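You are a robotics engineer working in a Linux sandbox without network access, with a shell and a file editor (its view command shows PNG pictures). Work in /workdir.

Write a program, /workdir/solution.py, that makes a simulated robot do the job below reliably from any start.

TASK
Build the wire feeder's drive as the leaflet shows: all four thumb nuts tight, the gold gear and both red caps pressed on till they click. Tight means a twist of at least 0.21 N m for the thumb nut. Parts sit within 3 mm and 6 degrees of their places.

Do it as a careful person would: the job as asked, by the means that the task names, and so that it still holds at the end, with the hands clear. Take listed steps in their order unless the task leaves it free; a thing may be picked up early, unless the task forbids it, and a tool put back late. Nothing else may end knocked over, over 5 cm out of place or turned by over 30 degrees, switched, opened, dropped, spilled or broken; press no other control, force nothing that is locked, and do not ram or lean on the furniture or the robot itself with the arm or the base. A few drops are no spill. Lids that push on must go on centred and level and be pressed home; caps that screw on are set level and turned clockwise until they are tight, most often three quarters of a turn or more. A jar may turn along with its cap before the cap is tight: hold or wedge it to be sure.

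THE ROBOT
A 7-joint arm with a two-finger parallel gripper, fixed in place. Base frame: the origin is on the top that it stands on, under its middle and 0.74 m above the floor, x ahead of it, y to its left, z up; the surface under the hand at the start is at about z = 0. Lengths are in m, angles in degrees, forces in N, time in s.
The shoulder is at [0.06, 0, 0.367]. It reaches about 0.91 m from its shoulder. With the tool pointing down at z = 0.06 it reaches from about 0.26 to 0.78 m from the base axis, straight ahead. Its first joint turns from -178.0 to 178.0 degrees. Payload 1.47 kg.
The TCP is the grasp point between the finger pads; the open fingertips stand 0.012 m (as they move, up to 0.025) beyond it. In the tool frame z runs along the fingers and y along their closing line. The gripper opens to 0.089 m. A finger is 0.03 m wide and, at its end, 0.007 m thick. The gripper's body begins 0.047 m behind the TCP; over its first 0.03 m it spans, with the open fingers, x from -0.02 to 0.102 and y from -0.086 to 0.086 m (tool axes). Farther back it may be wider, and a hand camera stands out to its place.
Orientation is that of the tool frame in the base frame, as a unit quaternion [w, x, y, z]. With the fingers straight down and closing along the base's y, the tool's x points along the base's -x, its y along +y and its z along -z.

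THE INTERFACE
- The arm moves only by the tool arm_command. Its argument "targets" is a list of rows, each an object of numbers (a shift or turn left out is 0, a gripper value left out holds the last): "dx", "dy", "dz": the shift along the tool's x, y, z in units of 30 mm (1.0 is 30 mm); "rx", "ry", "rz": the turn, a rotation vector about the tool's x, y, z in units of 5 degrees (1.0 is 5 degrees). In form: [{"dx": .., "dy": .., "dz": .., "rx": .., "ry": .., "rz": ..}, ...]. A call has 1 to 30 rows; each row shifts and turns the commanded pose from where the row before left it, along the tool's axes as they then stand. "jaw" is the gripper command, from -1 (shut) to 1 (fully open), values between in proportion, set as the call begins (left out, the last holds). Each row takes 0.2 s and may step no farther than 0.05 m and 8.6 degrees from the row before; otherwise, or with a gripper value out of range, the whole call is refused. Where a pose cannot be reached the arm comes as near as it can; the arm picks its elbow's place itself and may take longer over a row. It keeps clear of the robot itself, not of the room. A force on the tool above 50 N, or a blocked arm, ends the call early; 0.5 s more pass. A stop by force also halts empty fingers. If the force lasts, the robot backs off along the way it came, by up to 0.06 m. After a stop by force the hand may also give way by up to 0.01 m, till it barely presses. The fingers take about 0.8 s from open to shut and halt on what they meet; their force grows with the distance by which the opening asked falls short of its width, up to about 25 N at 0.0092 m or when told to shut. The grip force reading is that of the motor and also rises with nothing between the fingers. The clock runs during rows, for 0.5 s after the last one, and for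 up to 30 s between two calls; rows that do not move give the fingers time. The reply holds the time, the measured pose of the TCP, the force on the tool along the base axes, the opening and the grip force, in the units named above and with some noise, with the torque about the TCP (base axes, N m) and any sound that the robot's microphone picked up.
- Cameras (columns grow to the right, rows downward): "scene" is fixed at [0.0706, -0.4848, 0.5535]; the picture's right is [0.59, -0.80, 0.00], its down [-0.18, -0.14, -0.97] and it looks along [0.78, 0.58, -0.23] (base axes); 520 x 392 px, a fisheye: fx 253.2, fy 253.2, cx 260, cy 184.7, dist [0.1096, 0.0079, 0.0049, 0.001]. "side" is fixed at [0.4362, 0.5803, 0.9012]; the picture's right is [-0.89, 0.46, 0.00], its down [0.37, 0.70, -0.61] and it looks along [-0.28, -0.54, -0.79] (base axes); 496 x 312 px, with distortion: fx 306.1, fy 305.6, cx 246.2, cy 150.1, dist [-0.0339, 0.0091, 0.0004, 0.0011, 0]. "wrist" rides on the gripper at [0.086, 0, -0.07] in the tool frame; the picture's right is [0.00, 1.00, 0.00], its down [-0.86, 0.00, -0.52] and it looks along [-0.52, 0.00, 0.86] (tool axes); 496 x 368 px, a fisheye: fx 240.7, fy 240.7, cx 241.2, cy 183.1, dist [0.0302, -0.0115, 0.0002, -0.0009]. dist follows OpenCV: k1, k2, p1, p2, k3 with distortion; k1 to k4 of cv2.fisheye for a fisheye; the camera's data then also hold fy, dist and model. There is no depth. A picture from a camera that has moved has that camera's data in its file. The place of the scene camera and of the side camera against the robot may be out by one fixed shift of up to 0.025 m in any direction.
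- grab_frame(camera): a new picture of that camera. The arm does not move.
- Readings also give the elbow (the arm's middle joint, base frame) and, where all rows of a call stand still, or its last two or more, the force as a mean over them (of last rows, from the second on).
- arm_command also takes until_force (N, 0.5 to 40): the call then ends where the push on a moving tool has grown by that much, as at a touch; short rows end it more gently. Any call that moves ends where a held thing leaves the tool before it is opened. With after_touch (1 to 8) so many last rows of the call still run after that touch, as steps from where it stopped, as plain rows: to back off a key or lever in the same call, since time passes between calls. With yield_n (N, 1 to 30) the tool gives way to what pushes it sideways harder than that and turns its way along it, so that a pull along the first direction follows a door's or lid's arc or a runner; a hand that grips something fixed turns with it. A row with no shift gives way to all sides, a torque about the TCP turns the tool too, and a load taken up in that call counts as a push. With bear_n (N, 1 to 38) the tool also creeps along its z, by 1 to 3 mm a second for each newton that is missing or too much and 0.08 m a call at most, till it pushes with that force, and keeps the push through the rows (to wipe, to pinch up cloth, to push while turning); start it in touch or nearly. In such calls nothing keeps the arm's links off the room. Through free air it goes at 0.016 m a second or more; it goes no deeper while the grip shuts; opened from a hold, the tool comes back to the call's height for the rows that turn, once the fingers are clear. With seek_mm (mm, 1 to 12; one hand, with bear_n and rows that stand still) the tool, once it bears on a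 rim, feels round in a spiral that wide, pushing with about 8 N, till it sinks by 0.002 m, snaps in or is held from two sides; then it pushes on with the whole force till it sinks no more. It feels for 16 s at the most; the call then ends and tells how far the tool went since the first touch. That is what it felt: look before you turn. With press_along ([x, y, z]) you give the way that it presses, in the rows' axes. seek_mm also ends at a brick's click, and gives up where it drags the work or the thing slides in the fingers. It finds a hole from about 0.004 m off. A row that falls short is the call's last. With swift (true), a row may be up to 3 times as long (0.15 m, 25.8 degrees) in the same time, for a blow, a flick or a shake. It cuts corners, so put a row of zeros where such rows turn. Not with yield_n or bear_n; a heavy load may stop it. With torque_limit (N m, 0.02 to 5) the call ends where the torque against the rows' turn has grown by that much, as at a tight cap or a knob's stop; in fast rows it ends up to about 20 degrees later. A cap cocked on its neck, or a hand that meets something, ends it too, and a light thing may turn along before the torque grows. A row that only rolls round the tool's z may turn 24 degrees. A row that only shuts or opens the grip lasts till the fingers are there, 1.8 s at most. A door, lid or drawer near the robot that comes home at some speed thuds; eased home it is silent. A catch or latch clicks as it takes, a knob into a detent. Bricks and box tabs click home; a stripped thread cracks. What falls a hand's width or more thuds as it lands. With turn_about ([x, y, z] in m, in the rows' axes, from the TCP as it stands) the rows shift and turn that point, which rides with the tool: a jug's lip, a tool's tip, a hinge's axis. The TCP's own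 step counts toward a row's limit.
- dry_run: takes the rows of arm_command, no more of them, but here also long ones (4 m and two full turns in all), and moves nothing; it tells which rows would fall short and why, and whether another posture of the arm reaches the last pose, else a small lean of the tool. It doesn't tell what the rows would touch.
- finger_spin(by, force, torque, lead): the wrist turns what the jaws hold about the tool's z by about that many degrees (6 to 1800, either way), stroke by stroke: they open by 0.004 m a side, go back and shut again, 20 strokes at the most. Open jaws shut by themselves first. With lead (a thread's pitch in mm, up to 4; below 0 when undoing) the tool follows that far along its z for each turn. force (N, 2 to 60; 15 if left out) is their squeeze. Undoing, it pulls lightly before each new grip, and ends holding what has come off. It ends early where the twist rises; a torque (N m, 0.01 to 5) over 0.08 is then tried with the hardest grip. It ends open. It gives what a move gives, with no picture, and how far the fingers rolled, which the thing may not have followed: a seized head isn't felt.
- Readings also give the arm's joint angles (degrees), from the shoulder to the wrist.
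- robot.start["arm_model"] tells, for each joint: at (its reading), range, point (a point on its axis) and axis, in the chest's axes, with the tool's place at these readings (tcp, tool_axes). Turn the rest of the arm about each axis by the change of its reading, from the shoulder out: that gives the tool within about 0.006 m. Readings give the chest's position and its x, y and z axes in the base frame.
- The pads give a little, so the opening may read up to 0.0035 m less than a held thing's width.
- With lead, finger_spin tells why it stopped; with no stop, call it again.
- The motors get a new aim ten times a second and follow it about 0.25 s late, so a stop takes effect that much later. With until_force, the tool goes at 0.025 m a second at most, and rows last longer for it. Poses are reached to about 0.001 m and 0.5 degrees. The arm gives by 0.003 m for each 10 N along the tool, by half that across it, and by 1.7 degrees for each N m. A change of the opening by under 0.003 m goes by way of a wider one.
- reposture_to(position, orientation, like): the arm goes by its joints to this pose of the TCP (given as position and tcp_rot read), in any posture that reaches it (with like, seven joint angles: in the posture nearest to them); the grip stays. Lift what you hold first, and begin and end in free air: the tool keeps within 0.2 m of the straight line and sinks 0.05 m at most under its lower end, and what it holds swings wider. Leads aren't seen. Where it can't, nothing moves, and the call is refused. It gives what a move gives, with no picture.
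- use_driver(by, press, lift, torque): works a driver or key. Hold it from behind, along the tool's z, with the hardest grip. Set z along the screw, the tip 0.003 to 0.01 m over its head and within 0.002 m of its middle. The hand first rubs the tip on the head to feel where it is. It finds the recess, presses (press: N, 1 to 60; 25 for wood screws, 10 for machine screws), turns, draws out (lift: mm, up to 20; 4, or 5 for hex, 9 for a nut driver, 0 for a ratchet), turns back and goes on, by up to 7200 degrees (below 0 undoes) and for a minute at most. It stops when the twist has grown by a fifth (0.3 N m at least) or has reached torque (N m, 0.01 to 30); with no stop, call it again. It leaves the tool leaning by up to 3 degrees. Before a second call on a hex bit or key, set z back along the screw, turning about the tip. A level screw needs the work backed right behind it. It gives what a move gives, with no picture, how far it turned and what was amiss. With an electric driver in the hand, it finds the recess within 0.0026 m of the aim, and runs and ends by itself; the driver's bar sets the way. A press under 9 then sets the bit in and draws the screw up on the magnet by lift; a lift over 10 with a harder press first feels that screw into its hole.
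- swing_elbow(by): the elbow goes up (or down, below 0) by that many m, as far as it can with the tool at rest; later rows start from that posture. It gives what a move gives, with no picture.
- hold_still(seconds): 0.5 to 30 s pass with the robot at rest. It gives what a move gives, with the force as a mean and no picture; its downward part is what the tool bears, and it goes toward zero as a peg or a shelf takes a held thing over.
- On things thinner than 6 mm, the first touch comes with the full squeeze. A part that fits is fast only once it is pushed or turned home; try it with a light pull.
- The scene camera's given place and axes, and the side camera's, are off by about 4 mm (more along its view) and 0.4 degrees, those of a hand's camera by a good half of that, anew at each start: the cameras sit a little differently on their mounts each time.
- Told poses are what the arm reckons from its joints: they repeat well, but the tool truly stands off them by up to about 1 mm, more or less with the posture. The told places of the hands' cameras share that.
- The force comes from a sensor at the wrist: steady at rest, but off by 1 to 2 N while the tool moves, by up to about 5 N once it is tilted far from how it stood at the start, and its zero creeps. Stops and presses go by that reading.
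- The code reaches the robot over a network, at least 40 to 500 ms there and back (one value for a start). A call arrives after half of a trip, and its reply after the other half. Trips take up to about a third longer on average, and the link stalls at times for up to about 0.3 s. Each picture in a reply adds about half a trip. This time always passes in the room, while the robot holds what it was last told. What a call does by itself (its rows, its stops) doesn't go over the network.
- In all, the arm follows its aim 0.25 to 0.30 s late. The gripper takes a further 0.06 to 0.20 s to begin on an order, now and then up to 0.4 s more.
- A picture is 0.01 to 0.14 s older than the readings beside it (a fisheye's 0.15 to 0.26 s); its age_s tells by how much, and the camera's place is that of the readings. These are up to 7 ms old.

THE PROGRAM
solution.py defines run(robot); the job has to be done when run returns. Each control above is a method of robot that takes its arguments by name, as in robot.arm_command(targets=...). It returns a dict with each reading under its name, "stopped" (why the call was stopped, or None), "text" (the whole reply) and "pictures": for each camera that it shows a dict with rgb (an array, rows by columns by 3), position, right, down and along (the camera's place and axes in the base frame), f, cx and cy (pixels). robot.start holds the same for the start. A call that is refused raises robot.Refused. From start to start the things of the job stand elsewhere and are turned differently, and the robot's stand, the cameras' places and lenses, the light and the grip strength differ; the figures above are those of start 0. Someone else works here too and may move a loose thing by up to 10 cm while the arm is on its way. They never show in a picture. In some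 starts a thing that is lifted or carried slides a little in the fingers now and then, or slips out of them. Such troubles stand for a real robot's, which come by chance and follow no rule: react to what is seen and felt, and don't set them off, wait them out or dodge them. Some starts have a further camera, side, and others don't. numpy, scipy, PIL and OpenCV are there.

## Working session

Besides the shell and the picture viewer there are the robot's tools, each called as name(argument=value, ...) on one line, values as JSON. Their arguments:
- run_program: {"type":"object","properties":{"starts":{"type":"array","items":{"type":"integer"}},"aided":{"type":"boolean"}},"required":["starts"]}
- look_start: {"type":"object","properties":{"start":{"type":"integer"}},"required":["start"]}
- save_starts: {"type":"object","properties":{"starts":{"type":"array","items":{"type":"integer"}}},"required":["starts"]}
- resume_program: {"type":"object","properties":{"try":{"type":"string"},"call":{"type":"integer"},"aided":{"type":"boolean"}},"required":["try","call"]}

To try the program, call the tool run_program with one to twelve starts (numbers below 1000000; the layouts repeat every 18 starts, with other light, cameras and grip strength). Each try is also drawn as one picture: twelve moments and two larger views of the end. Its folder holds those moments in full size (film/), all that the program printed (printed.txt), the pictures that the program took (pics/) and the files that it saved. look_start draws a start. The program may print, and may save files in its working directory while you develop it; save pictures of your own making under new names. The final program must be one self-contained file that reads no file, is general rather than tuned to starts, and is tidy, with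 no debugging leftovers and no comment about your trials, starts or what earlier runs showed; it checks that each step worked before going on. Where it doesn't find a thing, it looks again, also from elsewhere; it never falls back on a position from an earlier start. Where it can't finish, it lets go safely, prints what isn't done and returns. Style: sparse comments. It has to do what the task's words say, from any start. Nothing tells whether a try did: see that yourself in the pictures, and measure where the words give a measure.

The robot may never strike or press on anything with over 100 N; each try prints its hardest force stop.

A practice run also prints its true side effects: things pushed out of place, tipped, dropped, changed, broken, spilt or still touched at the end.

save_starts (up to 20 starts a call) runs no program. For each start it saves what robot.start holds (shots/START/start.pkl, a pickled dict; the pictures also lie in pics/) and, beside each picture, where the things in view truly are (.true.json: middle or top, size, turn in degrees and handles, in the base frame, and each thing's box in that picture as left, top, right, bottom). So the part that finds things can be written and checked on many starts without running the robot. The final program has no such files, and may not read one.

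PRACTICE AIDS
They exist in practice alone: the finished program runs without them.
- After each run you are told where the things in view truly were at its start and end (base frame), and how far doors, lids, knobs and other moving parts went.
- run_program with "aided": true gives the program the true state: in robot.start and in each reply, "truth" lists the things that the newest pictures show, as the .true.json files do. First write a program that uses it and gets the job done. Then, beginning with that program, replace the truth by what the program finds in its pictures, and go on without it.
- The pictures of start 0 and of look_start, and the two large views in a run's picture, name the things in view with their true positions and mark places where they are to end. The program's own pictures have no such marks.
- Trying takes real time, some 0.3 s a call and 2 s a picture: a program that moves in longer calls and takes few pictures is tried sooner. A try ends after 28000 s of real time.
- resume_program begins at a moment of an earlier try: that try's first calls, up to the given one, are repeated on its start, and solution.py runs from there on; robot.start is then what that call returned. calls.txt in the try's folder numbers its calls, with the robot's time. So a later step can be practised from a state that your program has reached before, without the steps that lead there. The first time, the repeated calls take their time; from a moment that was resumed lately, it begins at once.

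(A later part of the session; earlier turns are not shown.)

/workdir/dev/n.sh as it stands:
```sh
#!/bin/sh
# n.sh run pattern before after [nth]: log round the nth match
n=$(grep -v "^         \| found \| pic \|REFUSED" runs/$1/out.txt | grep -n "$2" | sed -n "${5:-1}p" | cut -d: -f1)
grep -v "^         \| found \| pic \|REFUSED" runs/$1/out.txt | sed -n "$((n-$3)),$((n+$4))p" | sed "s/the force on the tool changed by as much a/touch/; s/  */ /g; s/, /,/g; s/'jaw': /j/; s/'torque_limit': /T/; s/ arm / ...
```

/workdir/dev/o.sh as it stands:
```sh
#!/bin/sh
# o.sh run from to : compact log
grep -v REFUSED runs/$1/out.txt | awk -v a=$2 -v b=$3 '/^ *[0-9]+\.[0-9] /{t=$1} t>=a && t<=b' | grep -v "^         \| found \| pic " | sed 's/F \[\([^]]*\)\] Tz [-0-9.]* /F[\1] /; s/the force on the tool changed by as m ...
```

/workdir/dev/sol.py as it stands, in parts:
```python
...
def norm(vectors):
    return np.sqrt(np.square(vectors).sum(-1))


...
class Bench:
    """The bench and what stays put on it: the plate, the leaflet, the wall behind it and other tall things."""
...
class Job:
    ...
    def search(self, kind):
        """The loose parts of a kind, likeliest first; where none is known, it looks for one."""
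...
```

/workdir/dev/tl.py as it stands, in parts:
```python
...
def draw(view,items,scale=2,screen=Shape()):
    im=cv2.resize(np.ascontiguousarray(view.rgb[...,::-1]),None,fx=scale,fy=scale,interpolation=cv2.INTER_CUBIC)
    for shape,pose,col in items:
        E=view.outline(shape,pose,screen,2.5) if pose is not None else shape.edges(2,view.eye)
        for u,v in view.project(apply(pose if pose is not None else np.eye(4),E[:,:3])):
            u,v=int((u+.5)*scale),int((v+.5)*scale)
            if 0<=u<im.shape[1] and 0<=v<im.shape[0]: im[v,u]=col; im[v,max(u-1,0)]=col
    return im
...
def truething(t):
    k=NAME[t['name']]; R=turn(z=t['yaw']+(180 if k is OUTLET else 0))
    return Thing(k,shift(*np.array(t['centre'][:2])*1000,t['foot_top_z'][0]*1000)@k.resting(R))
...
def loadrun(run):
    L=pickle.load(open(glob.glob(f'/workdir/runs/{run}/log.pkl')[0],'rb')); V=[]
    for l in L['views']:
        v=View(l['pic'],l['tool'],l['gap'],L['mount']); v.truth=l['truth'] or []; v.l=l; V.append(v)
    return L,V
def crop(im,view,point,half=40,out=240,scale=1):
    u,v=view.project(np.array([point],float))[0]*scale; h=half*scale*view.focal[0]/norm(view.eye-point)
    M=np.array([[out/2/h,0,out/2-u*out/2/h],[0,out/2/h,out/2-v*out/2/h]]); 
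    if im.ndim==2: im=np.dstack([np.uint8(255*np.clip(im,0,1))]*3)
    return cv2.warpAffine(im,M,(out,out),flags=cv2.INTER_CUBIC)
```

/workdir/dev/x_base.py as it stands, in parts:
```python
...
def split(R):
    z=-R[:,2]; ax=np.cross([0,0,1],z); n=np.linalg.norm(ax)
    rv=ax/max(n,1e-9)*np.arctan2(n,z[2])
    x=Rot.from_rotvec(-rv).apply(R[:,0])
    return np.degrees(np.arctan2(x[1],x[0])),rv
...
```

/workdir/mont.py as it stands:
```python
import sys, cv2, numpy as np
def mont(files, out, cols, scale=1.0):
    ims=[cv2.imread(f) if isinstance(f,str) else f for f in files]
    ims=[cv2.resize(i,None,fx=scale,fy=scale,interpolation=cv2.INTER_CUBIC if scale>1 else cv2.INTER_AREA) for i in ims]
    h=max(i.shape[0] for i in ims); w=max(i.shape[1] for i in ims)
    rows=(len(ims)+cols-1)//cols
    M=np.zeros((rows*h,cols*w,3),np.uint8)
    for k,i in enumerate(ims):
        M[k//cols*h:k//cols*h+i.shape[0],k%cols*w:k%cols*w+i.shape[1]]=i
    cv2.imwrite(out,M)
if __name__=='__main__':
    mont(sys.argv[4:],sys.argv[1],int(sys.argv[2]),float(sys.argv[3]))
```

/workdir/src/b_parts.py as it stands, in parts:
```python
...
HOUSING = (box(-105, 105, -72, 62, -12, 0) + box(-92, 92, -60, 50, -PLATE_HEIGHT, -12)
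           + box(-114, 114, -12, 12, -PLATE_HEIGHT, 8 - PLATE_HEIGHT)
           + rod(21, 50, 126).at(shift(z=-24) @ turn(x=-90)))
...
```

```bash
cd /workdir && dev/n.sh 025_start80 "get the pressure arm" 8 14; echo; dev/n.sh 025_start87 "get the pressure arm" 6 0; echo; dev/n.sh 025_start89 "get the drive" 6 0; echo;  dev/n.sh 025_start81 "get the grooved" 6 0;  grep -h " grip .*None" runs/025_start86/out.txt
```

```text
 273.7 #169 2 rz0 [ 224.7 -111.5 138.8] F [-0.2,-0.6,0.2] Tz 0.0 gap 28.1/0.1 [45,46,-100,164,-113,-51,61] 
 273.7 ===== step 6 pressure 0.0s [([-14.0,296.0,75.0,-143.0],-8.2),([-14.0,296.0,75.0,37.0],-10.0)]
 273.7 grip 0.2s pressure [ 159.1 -173.6 19. ] yaw -51 lean 0 sc 0.69+0.10 ([-64.0,219.0,34.0,13.0,23.0,5.0],10.4,'slanted')
 276.9 #170 11 rz55 {j-0.28} [ 140.7 -209.1 79.5] F [-0.3,-0.7,-0.5] Tz 0.03 gap 31.9/0.0 [-37,55,-62,147,-104,-67,63] 
 278.0 grip 0.2s pressure [ 159.5 -173.4 19. ] yaw -51 lean 0 sc 0.71+0.10 ([-64.0,219.0,34.0,13.0,23.0,5.0],10.4,'slanted')
 279.6 #173 1 rz0 {j-0.28} [ 141.5 -208.5 78.7] F [-0.8,-1.1,-0.1] Tz 0.03 gap 31.9/0.1 [-37,55,-62,147,-104,-67,63] 
 281.8 #174 5 rz0 {'until_force': 5} [ 150.7 -201.8 53.3] F [-1.1,-1.4,1.0] Tz 0.04 gap 31.9/0.7 [-39,57,-56,148,-98,-65,60] row 4: touch 
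 282.9 #175 2 rz0 [ 134.8 -213.5 98.9] F [-0.6,-1.0,-0.4] Tz 0.03 gap 31.9/0.1 [-36,53,-66,147,-108,-68,65] 
 282.9 TROUBLE the fingers didn't get the pressure arm
 282.9 ===== step 6 pressure 0.0s [([-14.0,296.0,75.0,-143.0],-8.2),([-14.0,296.0,75.0,37.0],-10.0)]
 284.8 #176 6 rz10 {j1.0} [ 194.2 -234.3 190.6] F [-0.3,-0.1,-0.3] Tz 0.0 gap 88.4/0.1 [14,58,-100,147,-116,-68,109] 
 285.9 grip 0.1s pressure [397.2 18.5 19. ] yaw 82 lean 0 sc 0.72+0.05 ([-1.0,334.0,29.0,-97.0,0.0,0.0],-8.6,'')
 288.6 #179 5 rz25 {j-0.28} [ 313.4 -213. 254.5] F [-0.3,-0.6,0.0] Tz 0.01 gap 31.9/0.1 [24,67,-104,129,-116,-86,159] 
 290.2 #180 rep 0 rz0 [ 400.7 -313.5 207.6] F [-1.3,-0.7,-0.1] Tz 0.09 gap 31.9/0.2 [7,36,-76,134,-90,-51,132] 
 291.7 #181 rep 0 rz0 [ 405.7 -362. 207.6] F [-1.2,0.0,-0.3] Tz 0.09 gap 31.9/0.1 [-11,14,-48,144,-56,-20,99] 
 293.2 #182 rep 0 rz0 [ 347.6 -304.4 205.5] F [-1.4,0.1,-0.2] Tz 0.06 gap 31.9/0.0 [-22,-7,-28,155,-30,11,75] 
 294.8 #183 rep 0 rz0 [ 266.7 -173.3 204.9] F [-0.3,-0.5,0.3] Tz 0.0 gap 31.9/0.0 [-40,-29,0,166,0,43,45] 
 297.1 #184 8 rz13 [394.2 -3.1 78.6] F [0.1,-0.4,0.2] Tz 0.01 gap 31.9/0.0 [-22,12,18,156,-17,13,109] 
 298.2 grip 0.0s pressure [397. 18.8 19. ] yaw 82 lean 0 sc 0.76+0.10 ([-1.0,334.0,29.0,-97.0,0.0,0.0],-9.0,'')
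 299.7 #187 1 rz0 {j-0.28} [394.9 -2.7 79.1] F [-0.2,-0.2,0.2] Tz 0.0 gap 31.9/0.0 [-22,12,18,156,-17,13,109] 
 302.4 #188 6 rz0 {'until_force': 5} [394.6 -3.2 29.1] F [-0.4,-0.1,0.5] Tz 0.01 gap 31.9/0.1 [-11,24,4,152,-26,4,117] 
 303.7 #189 1 rz0 {j-1.0} [394.5 -3.3 29.1] F [0.1,-0.3,0.5] Tz -0.01 gap 20.0/28.0 [-11,24,4,153,-26,3,117] 
 308.4 #190 20 rz-121 [347.3 -71.1 118.5] F [0.2,-0.6,-0.6] Tz 0.01 gap 20.0/27.6 [-23,-4,10,164,2,19,-38] 

 324.7 grip 0.1s pressure [160. 214.6 19. ] yaw 119 lean 0 sc 0.80+0.10 ([64.0,250.0,30.0,147.0,10.0,29.0],13.5,'slanted')
 327.4 #178 1 rz1 {j0.85} [186.4 243.4 72.8] F [-0.4,0.1,0.5] Tz 0.01 gap 82.8/0.0 [2,34,51,140,-25,53,-134] 
 330.1 #179 6 rz-0 {'until_force': 5} [168.2 225.2 30.1] F [-0.1,0.0,0.4] Tz -0.02 gap 82.8/0.0 [7,39,44,143,-32,45,-129] 
 332.3 #180 1 rz0 {j-1.0} [168.4 226. 31.9] F [0.7,0.9,5.5] Tz -0.02 gap 0.0/21.5 [7,39,44,143,-32,46,-129] 
 334.6 #181 1 rz0 {j0.85} [168.3 225.5 32. ] F [-0.4,-0.2,0.3] Tz -0.01 gap 82.4/0.0 [6,39,44,143,-32,46,-129] 
 335.8 #182 2 rz0 [186.8 242.3 73.5] F [-0.1,-0.2,0.1] Tz -0.02 gap 82.4/0.1 [2,33,51,141,-25,53,-134] 
 335.8 TROUBLE the fingers didn't get the pressure arm

 164.2 grip 0.0s drive gear [115.7 473.6 12. ] yaw 0 lean 0 sc 0.56+0.10 ([83.0,477.0,39.0,37.0,-0.0,-0.0],-9.9,'')
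 165.4 #95 1 rz0 {j-0.28} [115.8 473.8 89.1] F [-0.3,-0.2,0.3] Tz -0.01 gap 32.0/0.2 [118,66,-62,92,-115,-63,99] 
 168.0 #96 6 rz-0 {'until_force': 5} [115.4 474. 39.6] F [-0.1,-0.1,0.3] Tz 0.0 gap 32.0/0.1 [116,71,-57,91,-112,-59,97] 
 169.2 #97 1 rz0 {j-1.0} [115.3 473.9 39.5] F [-0.1,0.1,0.3] Tz 0.0 gap 0.0/22.0 [116,71,-57,91,-112,-59,97] 
 170.6 #98 1 rz0 {j-0.28} [115.3 473.9 39.4] F [0.0,-0.1,0.1] Tz 0.0 gap 32.0/0.0 [116,71,-57,91,-112,-59,97] 
 171.8 #99 2 rz0 [115.5 474. 90.5] F [-0.1,-0.1,0.3] Tz 0.01 gap 32.0/0.0 [119,67,-62,92,-115,-64,98] 
 171.8 TROUBLE the fingers didn't get the drive gear

 330.4 grip 0.0s grooved roll [561.6 179.7 6. ] yaw 0 lean 0 sc 0.81+0.10 ([20.0,533.0,26.0,0.0,-0.0,-0.0],-1.3,'')
 332.9 #197 7 rz-40 {j0.15} [561.8 180.4 76.5] F [0.4,-0.4,0.4] Tz -0.01 gap 50.4/0.0 [6,36,14,113,-16,32,10] 
 335.5 #198 6 rz0 {'until_force': 5} [562.3 179.7 26.5] F [0.0,-0.4,0.5] Tz -0.01 gap 50.4/0.1 [8,44,12,111,-18,27,12] 
 337.0 #199 1 rz0 {j-1.0} [562. 179.6 26.3] F [0.3,-0.5,0.4] Tz -0.01 gap 0.0/22.6 [8,44,12,111,-18,27,12] 
 338.4 #200 1 rz0 {j0.15} [561.9 179.7 27.1] F [0.2,-0.3,0.2] Tz -0.01 gap 50.8/0.1 [8,43,12,111,-18,27,12] 
 339.5 #201 2 rz-0 [561. 180.2 77.1] F [-0.1,-0.5,0.3] Tz -0.01 gap 50.8/0.2 [6,36,14,113,-16,32,10] 
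 339.5 TROUBLE the fingers didn't get the grooved roll
 299.6 grip 10.4s pressure arm [ 397.  -113.8   19. ] yaw 105 lean 0 sc 0.74+0.10 None
 320.1 grip 10.2s pressure arm [ 396.9 -113.8   19. ] yaw 105 lean 0 sc 0.73+0.10 None
```

```bash
cd /workdir && cat > dev/s7.py <<'E'
import re,glob,numpy as np
R=[]
for f in glob.glob('runs/025*/out.txt'):
    prev=None
    for l in open(f):
        m=re.search(r'#\d+ (\w+) (\d+) rz(\S+) (\{.*\})? *\[([^\]]*)\] F \[([^\]]*)\].*gap \S+ \[([^\]]*)\]',l)
        if not m: continue
        p=np.array(m[5].split(),float); q=np.array(m[7].split(','),float)
        if prev and m[4] and 'until_force' in m[4] and prev[0][2]-p[2]>10:
            R.append((np.hypot(p[0]-60,p[1]),abs(q[4])>75 and q[5]<-10,p[2],np.abs(q-prev[1]).max()/(prev[0][2]-p[2]),q[3],q[1]))
        prev=p,q
R=np.array(R)
for side in (0,1):
  for a in range(140,400,15):
    s=R[(R[:,1]==side)&(R[:,0]>=a)&(R[:,0]<a+15)]
    if len(s): print(side,a,len(s),'deg/mm med %.2f max %.2f'%(np.median(s[:,3]),s[:,3].max()),'q4 max',s[:,4].max(),'q2',s[s[:,3].argmax(),5])
E
python3 dev/s7.py; grep -h -A2 "seek_mm" runs/025*/out.txt | grep -o "row 3: .*" | sort | uniq -c; for f in runs/025*/out.txt; do awk '/===== step/{k=$5" "$6} /touch at/{printf "%s:%s ", substr(k,1,1) substr(k,index(k," ")+1,2), $4} END{print ""}' $f; done
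```

```text
0 170 1 deg/mm med 0.47 max 0.47 q4 max 173.0 q2 48.0
0 185 2 deg/mm med 0.42 max 0.46 q4 max 169.0 q2 51.0
0 200 2 deg/mm med 0.62 max 1.02 q4 max 168.0 q2 32.0
0 215 1 deg/mm med 0.17 max 0.17 q4 max 140.0 q2 -78.0
0 230 4 deg/mm med 0.29 max 0.49 q4 max 157.0 q2 18.0
0 245 7 deg/mm med 0.30 max 1.33 q4 max 171.0 q2 21.0
0 260 6 deg/mm med 0.93 max 1.31 q4 max 170.0 q2 16.0
0 275 8 deg/mm med 0.31 max 0.70 q4 max 168.0 q2 24.0
0 290 7 deg/mm med 0.30 max 0.86 q4 max 164.0 q2 20.0
0 305 9 deg/mm med 0.28 max 0.68 q4 max 162.0 q2 11.0
0 320 10 deg/mm med 0.31 max 0.54 q4 max 158.0 q2 5.0
0 335 5 deg/mm med 0.24 max 0.30 q4 max 153.0 q2 21.0
0 350 7 deg/mm med 0.25 max 0.36 q4 max 153.0 q2 24.0
0 365 14 deg/mm med 0.22 max 0.35 q4 max 159.0 q2 16.0
0 380 10 deg/mm med 0.24 max 0.38 q4 max 146.0 q2 17.0
0 395 24 deg/mm med 0.19 max 0.21 q4 max 143.0 q2 30.0
1 140 1 deg/mm med 0.45 max 0.45 q4 max 177.0 q2 37.0
1 155 4 deg/mm med 0.32 max 0.39 q4 max 175.0 q2 39.0
1 170 8 deg/mm med 0.43 max 0.77 q4 max 170.0 q2 16.0
1 185 23 deg/mm med 0.33 max 0.68 q4 max 169.0 q2 18.0
1 200 12 deg/mm med 0.46 max 0.70 q4 max 166.0 q2 18.0
1 215 25 deg/mm med 0.37 max 0.67 q4 max 162.0 q2 33.0
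1 230 23 deg/mm med 0.30 max 0.46 q4 max 159.0 q2 20.0
1 245 10 deg/mm med 0.28 max 0.35 q4 max 155.0 q2 26.0
1 260 9 deg/mm med 0.26 max 0.30 q4 max 151.0 q2 53.0
1 275 5 deg/mm med 0.22 max 0.28 q4 max 149.0 q2 44.0
1 290 5 deg/mm med 0.22 max 0.24 q4 max 143.0 q2 38.0
1 305 3 deg/mm med 0.22 max 0.25 q4 max 141.0 q2 29.0
1 320 7 deg/mm med 0.18 max 0.20 q4 max 137.0 q2 56.0
1 335 4 deg/mm med 0.16 max 0.18 q4 max 132.0 q2 54.0
1 350 6 deg/mm med 0.15 max 0.16 q4 max 130.0 q2 67.0
1 365 25 deg/mm med 0.14 max 0.16 q4 max 125.0 q2 67.0
1 380 15 deg/mm med 0.12 max 0.15 q4 max 120.0 q2 65.0
1 395 29 deg/mm med 0.12 max 0.17 q4 max 118.0 q2 76.0
     48 row 3: it sank and bears again, or is held from t  
      7 row 3: it sank and bears again, or is held from t snap 
      2 row 3: the force on the tool passed its limit at   
ogu:0.1 mgu:0.5 igu:6.1 dge:1.1 rge:-0.9 rge:2.5 par:-0.3 par:15.5 gro:-0.5 gro:0.3 tnu:7.4 tnu:7.3 tnu:24.2 tnu:23.2 tnu:23.1 tnu:22.7 tnu:21.4 tnu:21.5 tnu:20.8 tnu:20.5 
ogu:7.5 mgu:-0.1 igu:6.6 dge:0.4 rge:-0.2 rge:-0.0 par:-0.1 par:15.5 gro:0.1 gro:0.5 tnu:12.2 tnu:7.8 tnu:6.4 tnu:12.0 tnu:11.0 pro:20.5 pro:0.2 rca:7.6 rca:8.0 
ogu:0.2 mgu:-0.1 igu:8.1 dge:0.9 rge:-0.4 rge:26.5 par:15.1 par:-0.7 gro:4.4 gro:0.4 tnu:11.8 tnu:23.6 tnu:23.1 tnu:22.7 tnu:22.4 tnu:21.6 tnu:21.0 tnu:21.2 tnu:31.2 
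ogu:-0.2 mgu:1.7 igu:7.0 dge:1.4 rge:-0.5 rge:-0.2 par:14.3 par:-0.3 gro:-0.6 gro:-0.0 tnu:5.6 tnu:7.0 tnu:13.1 tnu:11.7 tnu:23.6 tnu:21.9 tnu:21.1 tnu:20.2 tnu:19.2 tnu:18.7 tnu:18.0 tnu:17.4 tnu:16.4 
ogu:-0.6 mgu:7.1 igu:7.3 dge:-0.3 rge:-0.4 rge:-0.2 par:-0.4 par:14.9 gro:0.3 gro:-0.2 tnu:12.6 tnu:12.6 tnu:12.8 tnu:11.1 pro:-0.7 pro:19.3 rca:7.5 rca:0.2 
ogu:-0.2 mgu:7.6 igu:6.9 dge:-0.1 rge:-0.3 rge:26.3 par:-0.6 par:-0.6 gro:-0.4 gro:-0.0 tnu:7.1 tnu:12.8 tnu:12.6 tnu:7.1 pro:19.9 pro:19.7 rca:7.7 rca:1.3 
ogu:-0.1 mgu:7.3 igu:7.4 dge:0.7 rge:-0.5 rge:-0.0 par:-0.3 
ogu:0.2 mgu:7.4 igu:7.3 dge:0.8 rge:-0.4 rge:-0.8 par:-0.3 par:5.4 gro:0.2 gro:-0.2 tnu:12.1 tnu:13.3 tnu:6.7 tnu:11.7 
ogu:0.0 mgu:7.3 igu:6.3 dge:0.4 rge:-0.3 rge:0.1 par:14.4 par:15.5 gro:-0.5 gro:-0.1 tnu:7.3 tnu:7.6 tnu:6.9 tnu:7.1 pro:19.6 pro:-0.2 rca:0.1 rca:7.8 
ogu:8.7 mgu:6.3 igu:7.4 dge:1.0 rge:26.7 rge:-0.2 par:15.1 par:15.5 gro:-0.2 gro:0.1 tnu:7.6 tnu:22.9 tnu:22.6 tnu:22.4 tnu:21.2 tnu:21.3 tnu:20.7 tnu:19.9 tnu:19.9 tnu:19.0 
ogu:7.6 mgu:-0.4 igu:-0.1 dge:-0.1 rge:-0.5 rge:-0.3 par:-0.6 par:14.4 gro:-0.4 gro:-0.1 tnu:12.9 tnu:12.0 tnu:6.7 tnu:7.2 pro:-0.4 pro:0.0 rca:8.1 rca:7.8 
ogu:6.6 mgu:6.2 igu:6.9 dge:-0.3 rge:-0.2 rge:-0.3 par:15.1 par:14.6 gro:0.0 gro:-0.5 tnu:13.2 tnu:23.1 tnu:22.5 tnu:21.5 tnu:20.9 tnu:20.7 tnu:19.7 tnu:19.3 tnu:19.0 tnu:17.9 
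```

```bash
cd /workdir && dev/o.sh 025_start80 315 820 | grep "grip\|until_force\|'jaw': -1.0\|TROUBLE" | grep -v TROUBLE | cut -c1-170 | head -60; grep -n " pic " runs/025_start80/out.txt | awk '$2>273 && $2<420 {printf "%s:%s ", $2,$5}'
```

```text
 315.1 grip 0.2s pressure arm [ 159.6 -173.5 19. ] yaw -51 lean 0 sc 0.65+0.06 ([-65.0,203.0,34.0,14.0,23.0,6.0],10.4,'slanted')
 326.0 grip 0.2s pressure arm [ 159.4 -173.5 19. ] yaw -51 lean 0 sc 0.70+0.10 ([-65.0,203.0,34.0,14.0,23.0,6.0],10.8,'slanted')
 330.4 #204 arm 5 rz0 {'until_force': 5} [ 148.2 -183.1 33.3] F[-0.8,-1.1,-0.4] gap 29.6/0.0 [-153,80,70,151,97,-54,-140] 
 331.7 #205 arm 1 rz0 {'jaw': -1.0} [ 148. -184. 38.1] F[-2.1,-1.5,13.5] gap 0.0/22.5 [-153,80,71,150,99,-55,-141] 
 337.7 grip 0.2s pressure arm [ 162.3 -171.8 19. ] yaw -50 lean 0 sc 0.63+0.03 ([-63.0,227.0,36.0,10.0,21.0,19.0],11.2,'slanted')
 341.7 grip 0.2s pressure arm [ 161.7 -172. 19. ] yaw -52 lean 0 sc 0.69+0.10 ([-63.0,227.0,36.0,9.0,21.0,19.0],11.1,'slanted')
 345.7 #215 arm 5 rz0 {'until_force': 5} [ 158.5 -210.6 54.7] F[-0.4,-1.3,0.6] gap 31.9/0.2 [-138,81,72,132,114,-66,-143] row 4: touch 
 449.9 grip 0.2s pressure arm [ 162.3 -171.5 19. ] yaw -50 lean 0 sc 0.59+0.06 ([-63.0,227.0,36.0,-170.0,21.0,19.0],12.4,'slanted')
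 461.4 grip 0.2s pressure arm [ 162.7 -171.5 19. ] yaw -50 lean 0 sc 0.70+0.10 ([-63.0,227.0,36.0,-170.0,20.0,19.0],12.4,'slanted')
 465.5 #302 arm 5 rz0 {'until_force': 5} [ 159.7 -211.9 54.5] F[-0.7,-1.7,0.7] gap 31.6/0.4 [-16,30,-52,151,56,52,112] row 4: touch 
 473.5 grip 0.2s pressure arm [ 162.5 -171.4 19. ] yaw -50 lean 0 sc 0.62+0.07 ([-63.0,215.0,37.0,7.0,18.0,33.0],14.0,'slanted')
 478.7 #308 arm 5 rz0 {'until_force': 5} [ 156.2 -209.9 57.8] F[0.0,-1.2,-0.6] gap 29.6/0.1 [39,-46,-123,143,-36,58,9] row 4: touch 
 483.0 grip 0.2s pressure arm [ 162.7 -170.5 19. ] yaw -50 lean 0 sc 0.64+0.06 ([-63.0,215.0,37.0,-173.0,18.0,33.0],15.8,'slanted')
 491.5 grip 0.2s pressure arm [ 162.3 -170. 19. ] yaw -50 lean 0 sc 0.73+0.10 ([-63.0,214.0,37.0,-173.0,18.0,33.0],15.8,'slanted')
 495.5 #317 arm 5 rz0 {'until_force': 5} [ 156.1 -206.9 58.1] F[0.1,-1.0,0.6] gap 30.4/0.2 [23,-78,-110,140,-61,82,-152] row 4: touch 
 605.6 grip 0.3s pressure arm [ 162.6 -169.4 19. ] yaw -48 lean 0 sc 0.60+0.06 ([-63.0,226.0,36.0,11.0,20.0,20.0],16.8,'slanted')
 614.0 grip 0.3s pressure arm [ 158.6 -172.9 19. ] yaw -58 lean 0 sc 0.52+0.02 ([-63.0,223.0,35.0,3.0,15.0,16.0],15.0,'slanted')
 619.3 #402 arm 5 rz-0 {'until_force': 5} [ 158. -208.5 55.9] F[-0.2,-1.2,0.3] gap 28.4/0.0 [-28,18,-38,157,46,36,-49] row 4: touch 
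 624.9 grip 0.4s pressure arm [ 163. -169.6 19. ] yaw -47 lean 0 sc 0.65+0.07 ([-63.0,202.0,34.0,16.0,23.0,7.0],17.0,'slanted')
 637.6 grip 0.3s pressure arm [ 162.6 -169.9 19. ] yaw -48 lean 0 sc 0.69+0.10 ([-62.0,218.0,34.0,14.0,23.0,6.0],17.3,'slanted')
 642.4 #416 arm 6 rz0 {'until_force': 5} [ 155.4 -197.9 54.1] F[-0.6,-1.1,1.6] gap 28.4/0.4 [-150,79,75,147,104,-57,-146] row 5: touch 
 646.5 grip 0.2s pressure arm [ 162.9 -170.1 19. ] yaw -47 lean 0 sc 0.64+0.07 ([-63.0,203.0,34.0,16.0,23.0,7.0],17.2,'slanted')
 650.9 grip 0.3s pressure arm [ 162.9 -170. 19. ] yaw -47 lean 0 sc 0.67+0.10 ([-63.0,203.0,34.0,16.0,23.0,7.0],17.2,'slanted')
 655.6 #425 arm 5 rz0 {'until_force': 5} [ 151.4 -180.9 33.6] F[-0.6,-1.9,-0.5] gap 28.1/0.1 [-150,78,70,150,99,-54,-142] 
 657.1 #426 arm 1 rz0 {'jaw': -1.0} [ 151.3 -181. 39.5] F[-2.4,-1.1,17.8] gap 0.0/22.8 [-151,78,71,150,100,-54,-144] 
 764.5 grip 0.3s pressure arm [ 160.7 -172.5 19. ] yaw -50 lean 0 sc 0.61+0.06 ([-64.0,227.0,36.0,-170.0,20.0,19.0],18.4,'slanted')
 776.1 grip 0.3s pressure arm [ 161.1 -172.3 19. ] yaw -50 lean 0 sc 0.70+0.10 ([-63.0,227.0,36.0,-170.0,20.0,19.0],18.4,'slanted')
 780.5 #514 arm 5 rz-0 {'until_force': 5} [ 158.5 -212.8 54.5] F[-0.3,-0.9,0.1] gap 32.5/0.3 [-17,30,-52,151,55,52,113] row 4: touch 
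 788.5 grip 0.3s pressure arm [ 160.9 -172.1 19. ] yaw -50 lean 0 sc 0.64+0.06 ([-64.0,208.0,28.0,108.0,46.0,21.0],19.6,'slanted')
 795.4 grip 0.3s pressure arm [ 161.4 -172. 19. ] yaw -50 lean 0 sc 0.76+0.10 ([-64.0,208.0,28.0,108.0,46.0,21.0],19.6,'slanted')
 800.3 #523 arm 6 rz-0 {'until_force': 5} [ 150.9 -187.2 27.9] F[-1.0,-1.6,-1.1] gap 85.6/0.1 [2,-84,-123,142,-58,69,-99] 
 803.3 #524 arm 1 rz0 {'jaw': -1.0} [ 148.7 -191.5 30. ] F[-5.0,-7.0,6.0] gap 11.6/24.5 [2,-84,-122,142,-58,70,-99] 
278.0:28 285.9:29 298.2:30 309.6:31 326.0:32 337.7:33 341.7:34 349.8:35 352.8:36 363.7:37 367.0:38 370.4:39 374.2:40 377.7:41 380.6:42 383.8:43 387.2:44 390.5:45 394.2:46 398.6:47 402.2:48 406.8:49 410.5:50 414.1:51 417.8:52 
```

```bash
cd /workdir && cat > dev/s8.py <<'E'
from tl import *
L,V=loadrun('025_start80'); b=Bench(V[:9]); b.plate=L['plate']; ims=[]
for i in (28,29,32,34):
    t=truething(min(V[i].truth,key=lambda t:norm(1000*np.array(t['centre'][:2])-(160,-173))))
    ims.append(crop(draw(V[i],[(t.kind.shape,t.pose,(0,0,255)),(HOUSING,b.plate,(0,255,255))],3),V[i],t.middle,70,400,3))
L,V=loadrun('023_start10')
for i in (33,34,35):
    p=[(279.9,-538.8,10),(279.9,-538.8,10),(226.8,-497.5,10)][i-33]
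    ims.append(crop(np.ascontiguousarray(V[i].rgb[...,::-1]),V[i],np.array(p),50,400))
mont(ims,'pics/a.png',4)
E
OPENBLAS_NUM_THREADS=1 python3 dev/s8.py
```

```text
(no output)
```

View /workdir/pics/a.png

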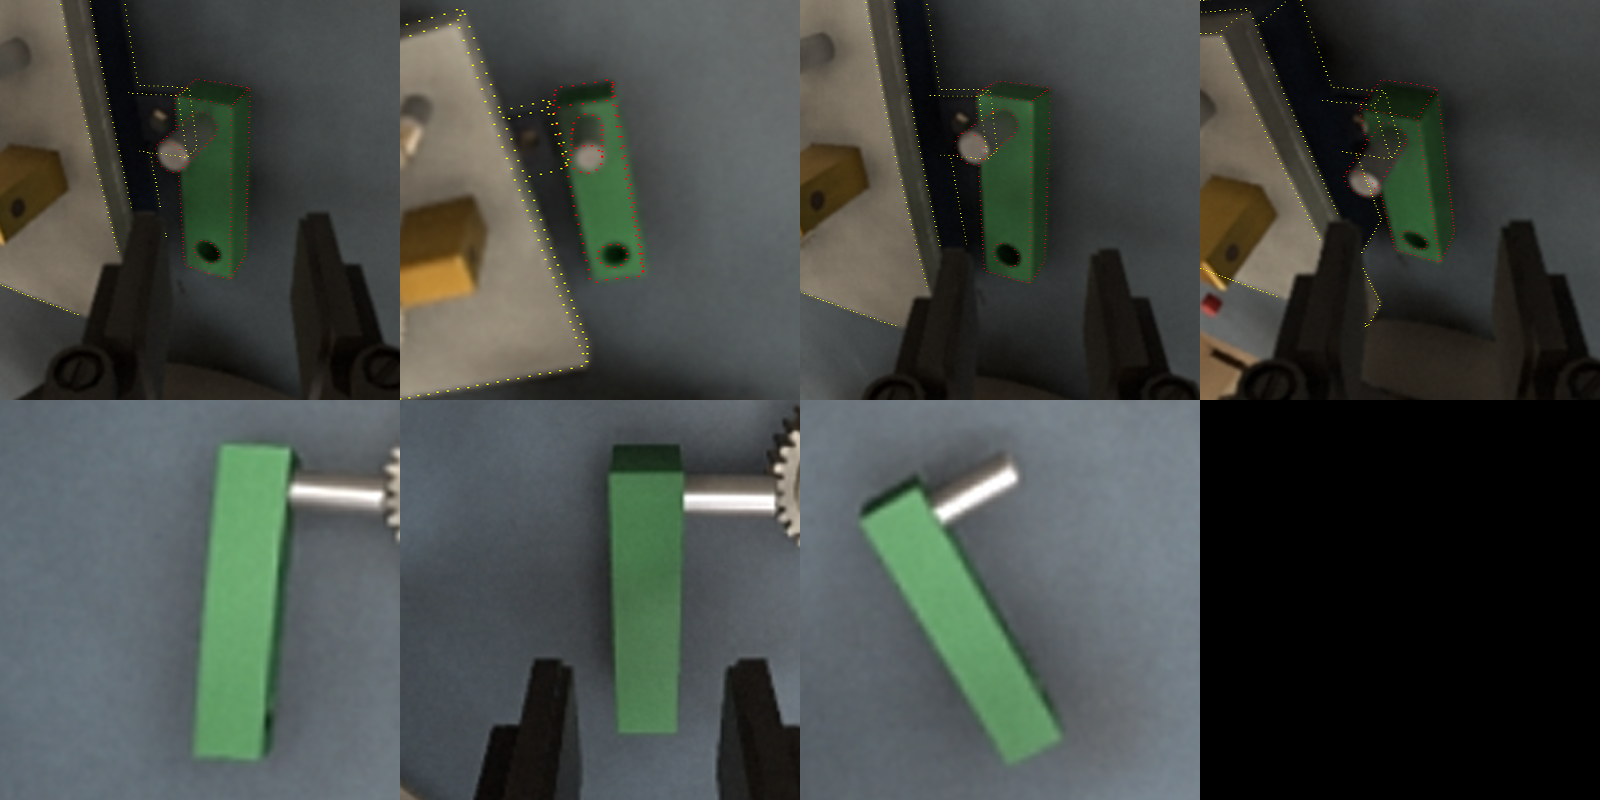

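```bash
cd /workdir && dev/o.sh 025_start87 300 470 | grep "grip\|until_force\|'jaw': -1.0\|TROUBLE" | cut -c1-170 | head -32; grep -n " pic " runs/025_start87/out.txt | awk '$2>300 && $2<420 {printf "%s:%s ", $2,$5}'; dev/o.sh 025_start86 280 400 | grep "grip\|TROUBLE\|step" | cut -c1-170
```

```text
 303.4 #166 arm 6 rz-0 {'until_force': 5} [561.1 211.1 30. ] F[-0.3,0.1,0.1] gap 32.0/0.0 [9,45,14,108,-20,29,13] 
 305.2 #167 arm 1 rz0 {'jaw': -1.0} [561. 211.1 29.6] F[-0.1,0.2,0.1] gap 20.0/27.6 [9,45,14,108,-20,29,13] 
 312.9 #171 arm 6 rz0 {'until_force': 5} [304.4 296.1 75.2] F[-1.5,0.6,0.8] gap 20.0/28.1 [30,19,17,146,-19,17,87] row 6: touch 
 315.2 grip 0.2s pressure arm [157.4 220.4 19. ] yaw -60 lean 0 sc 0.41+0.06 ([65.0,254.0,30.0,147.0,11.0,29.0],13.2,'slanted')
 324.7 grip 0.1s pressure arm [160. 214.6 19. ] yaw 119 lean 0 sc 0.80+0.10 ([64.0,250.0,30.0,147.0,10.0,29.0],13.5,'slanted')
 330.1 #179 arm 6 rz-0 {'until_force': 5} [168.2 225.2 30.1] F[-0.1,0.0,0.4] gap 82.8/0.0 [7,39,44,143,-32,45,-129] 
 332.3 #180 arm 1 rz0 {'jaw': -1.0} [168.4 226. 31.9] F[0.7,0.9,5.5] gap 0.0/21.5 [7,39,44,143,-32,46,-129] 
 335.8 TROUBLE the fingers didn't get the pressure arm
 342.0 grip 0.2s pressure arm [144.2 176.6 19. ] yaw 93 lean 0 sc 0.76+0.07 ([66.0,240.0,32.0,-160.0,-6.0,52.0],20.6,'slanted')
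 355.4 grip 0.1s pressure arm [144.1 176.1 19. ] yaw 93 lean 0 sc 0.79+0.10 ([66.0,240.0,32.0,-160.0,-6.0,52.0],20.7,'slanted')
 359.8 #193 arm 6 rz0 {'until_force': 5} [162.4 229.7 41.4] F[-0.2,-0.1,0.3] gap 28.4/0.0 [67,39,2,124,-4,68,167] row 6: touch 
 360.9 TROUBLE the fingers didn't get the pressure arm
 367.8 grip 0.2s pressure arm [143.9 172. 19. ] yaw 93 lean 0 sc 0.76+0.06 ([65.0,236.0,32.0,-160.0,-6.0,51.0],28.3,'slanted')
 378.1 grip 0.2s pressure arm [143.9 171.4 19. ] yaw 93 lean 0 sc 0.79+0.10 ([65.0,235.0,32.0,-160.0,-6.0,51.0],29.2,'slanted')
 382.7 #203 arm 5 rz0 {'until_force': 5} [161.7 224.4 40.6] F[-0.2,0.0,0.2] gap 26.0/0.0 [70,39,-2,125,-2,68,164] row 5: touch 
 383.8 TROUBLE the fingers didn't get the pressure arm
 390.6 grip 0.2s pressure arm [143.5 164.2 19. ] yaw 93 lean 0 sc 0.75+0.06 ([58.0,190.0,28.0,122.0,46.0,22.0],22.3,'slanted')
 405.4 grip 0.2s pressure arm [143.4 164.3 19. ] yaw 93 lean 0 sc 0.81+0.10 ([58.0,190.0,28.0,122.0,46.0,22.0],23.5,'slanted')
 410.8 #217 arm 5 rz0 {'until_force': 5} [162.2 159.7 28.6] F[-0.2,-0.3,0.2] gap 79.6/0.0 [54,68,-33,124,-121,-70,-36] 
 412.7 #218 arm 1 rz0 {'jaw': -1.0} [161.7 160.4 28.9] F[0.0,0.0,0.2] gap 69.6/27.3 [54,68,-33,124,-121,-70,-35] 
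 416.9 TROUBLE the pressure arm slipped out of the fingers
 448.8 grip 0.2s pressure arm [254.5 193.3 10. ] yaw 83 lean 90 sc 0.47+0.00 ([40.0,265.0,29.0,43.0,10.0,-11.0],28.8,'slanted')
 460.5 grip 0.1s pressure arm [254.8 192.9 10. ] yaw 83 lean 90 sc 0.49+0.04 ([40.0,265.0,29.0,43.0,10.0,-11.0],28.2,'slanted')
 465.6 #251 arm 5 rz-0 {'until_force': 5} [262.7 170.3 28.6] F[-0.3,0.1,0.2] gap 22.8/0.1 [76,53,-52,161,-63,-58,12] 
 467.1 #252 arm 1 rz0 {'jaw': -1.0} [262.7 170.2 28.7] F[-0.2,0.2,0.1] gap 15.9/28.6 [76,53,-52,161,-63,-58,12] 
309.5:31 324.7:32 342.0:33 355.4:34 367.8:35 378.1:36 390.6:37 405.4:38  294.5 ===== step 6 pressure arm 0.0s [([-14.0,296.0,75.0,-143.0],-8.2),([-14.0,296.0,75.0,37.0],-10.0)]
 294.5 grip 0.0s pressure arm [ 396.9 -114.2 19. ] yaw 106 lean 0 sc 0.76+0.07 ([-22.0,369.0,29.0,-53.0,-0.0,0.0],-9.0,'')
 299.6 grip 10.4s pressure arm [ 397. -113.8 19. ] yaw 105 lean 0 sc 0.74+0.10 None
 299.6 TROUBLE the pressure arm can't be gripped where it lies
 299.6 ===== step 6 pressure arm 0.0s [([-14.0,296.0,75.0,-143.0],-8.2),([-14.0,296.0,75.0,37.0],-10.0)]
 314.9 grip 0.0s pressure arm [ 396.8 -113.5 19. ] yaw 105 lean 0 sc 0.74+0.08 ([-21.0,368.0,29.0,-53.0,-0.0,0.0],-9.0,'')
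 320.1 grip 10.2s pressure arm [ 396.9 -113.8 19. ] yaw 105 lean 0 sc 0.73+0.10 None
 320.1 TROUBLE the pressure arm can't be gripped where it lies
 320.1 ===== step 6 pressure arm 0.0s [([-14.0,296.0,75.0,-143.0],-8.2),([-14.0,296.0,75.0,37.0],-10.0)]
 335.2 grip 0.0s pressure arm [ 396.7 -113.4 19. ] yaw 105 lean 0 sc 0.76+0.08 ([-21.0,368.0,29.0,-53.0,-0.0,0.0],-9.0,'')
 340.4 grip 0.1s pressure arm [ 397.1 -113.9 19. ] yaw 105 lean 0 sc 0.74+0.10 ([-22.0,369.0,29.0,-53.0,-0.0,0.0],-9.0,'')
 370.2 ===== step 7 pressure arm 0.0s [([-47.0,255.0,75.0,114.0],-9.3),([-47.0,255.0,75.0,-66.0],-8.9)]
 370.2 grip 0.0s pressure arm [533.2 232.1 19. ] yaw 125 lean 0 sc 0.70+0.03 ([24.0,531.0,29.0,102.0,0.0,-0.0],-8.6,'')
 384.0 grip 0.0s pressure arm [534.2 232. 19. ] yaw 125 lean 0 sc 0.79+0.10 ([24.0,532.0,29.0,101.0,0.0,-0.0],-8.2,'')
```

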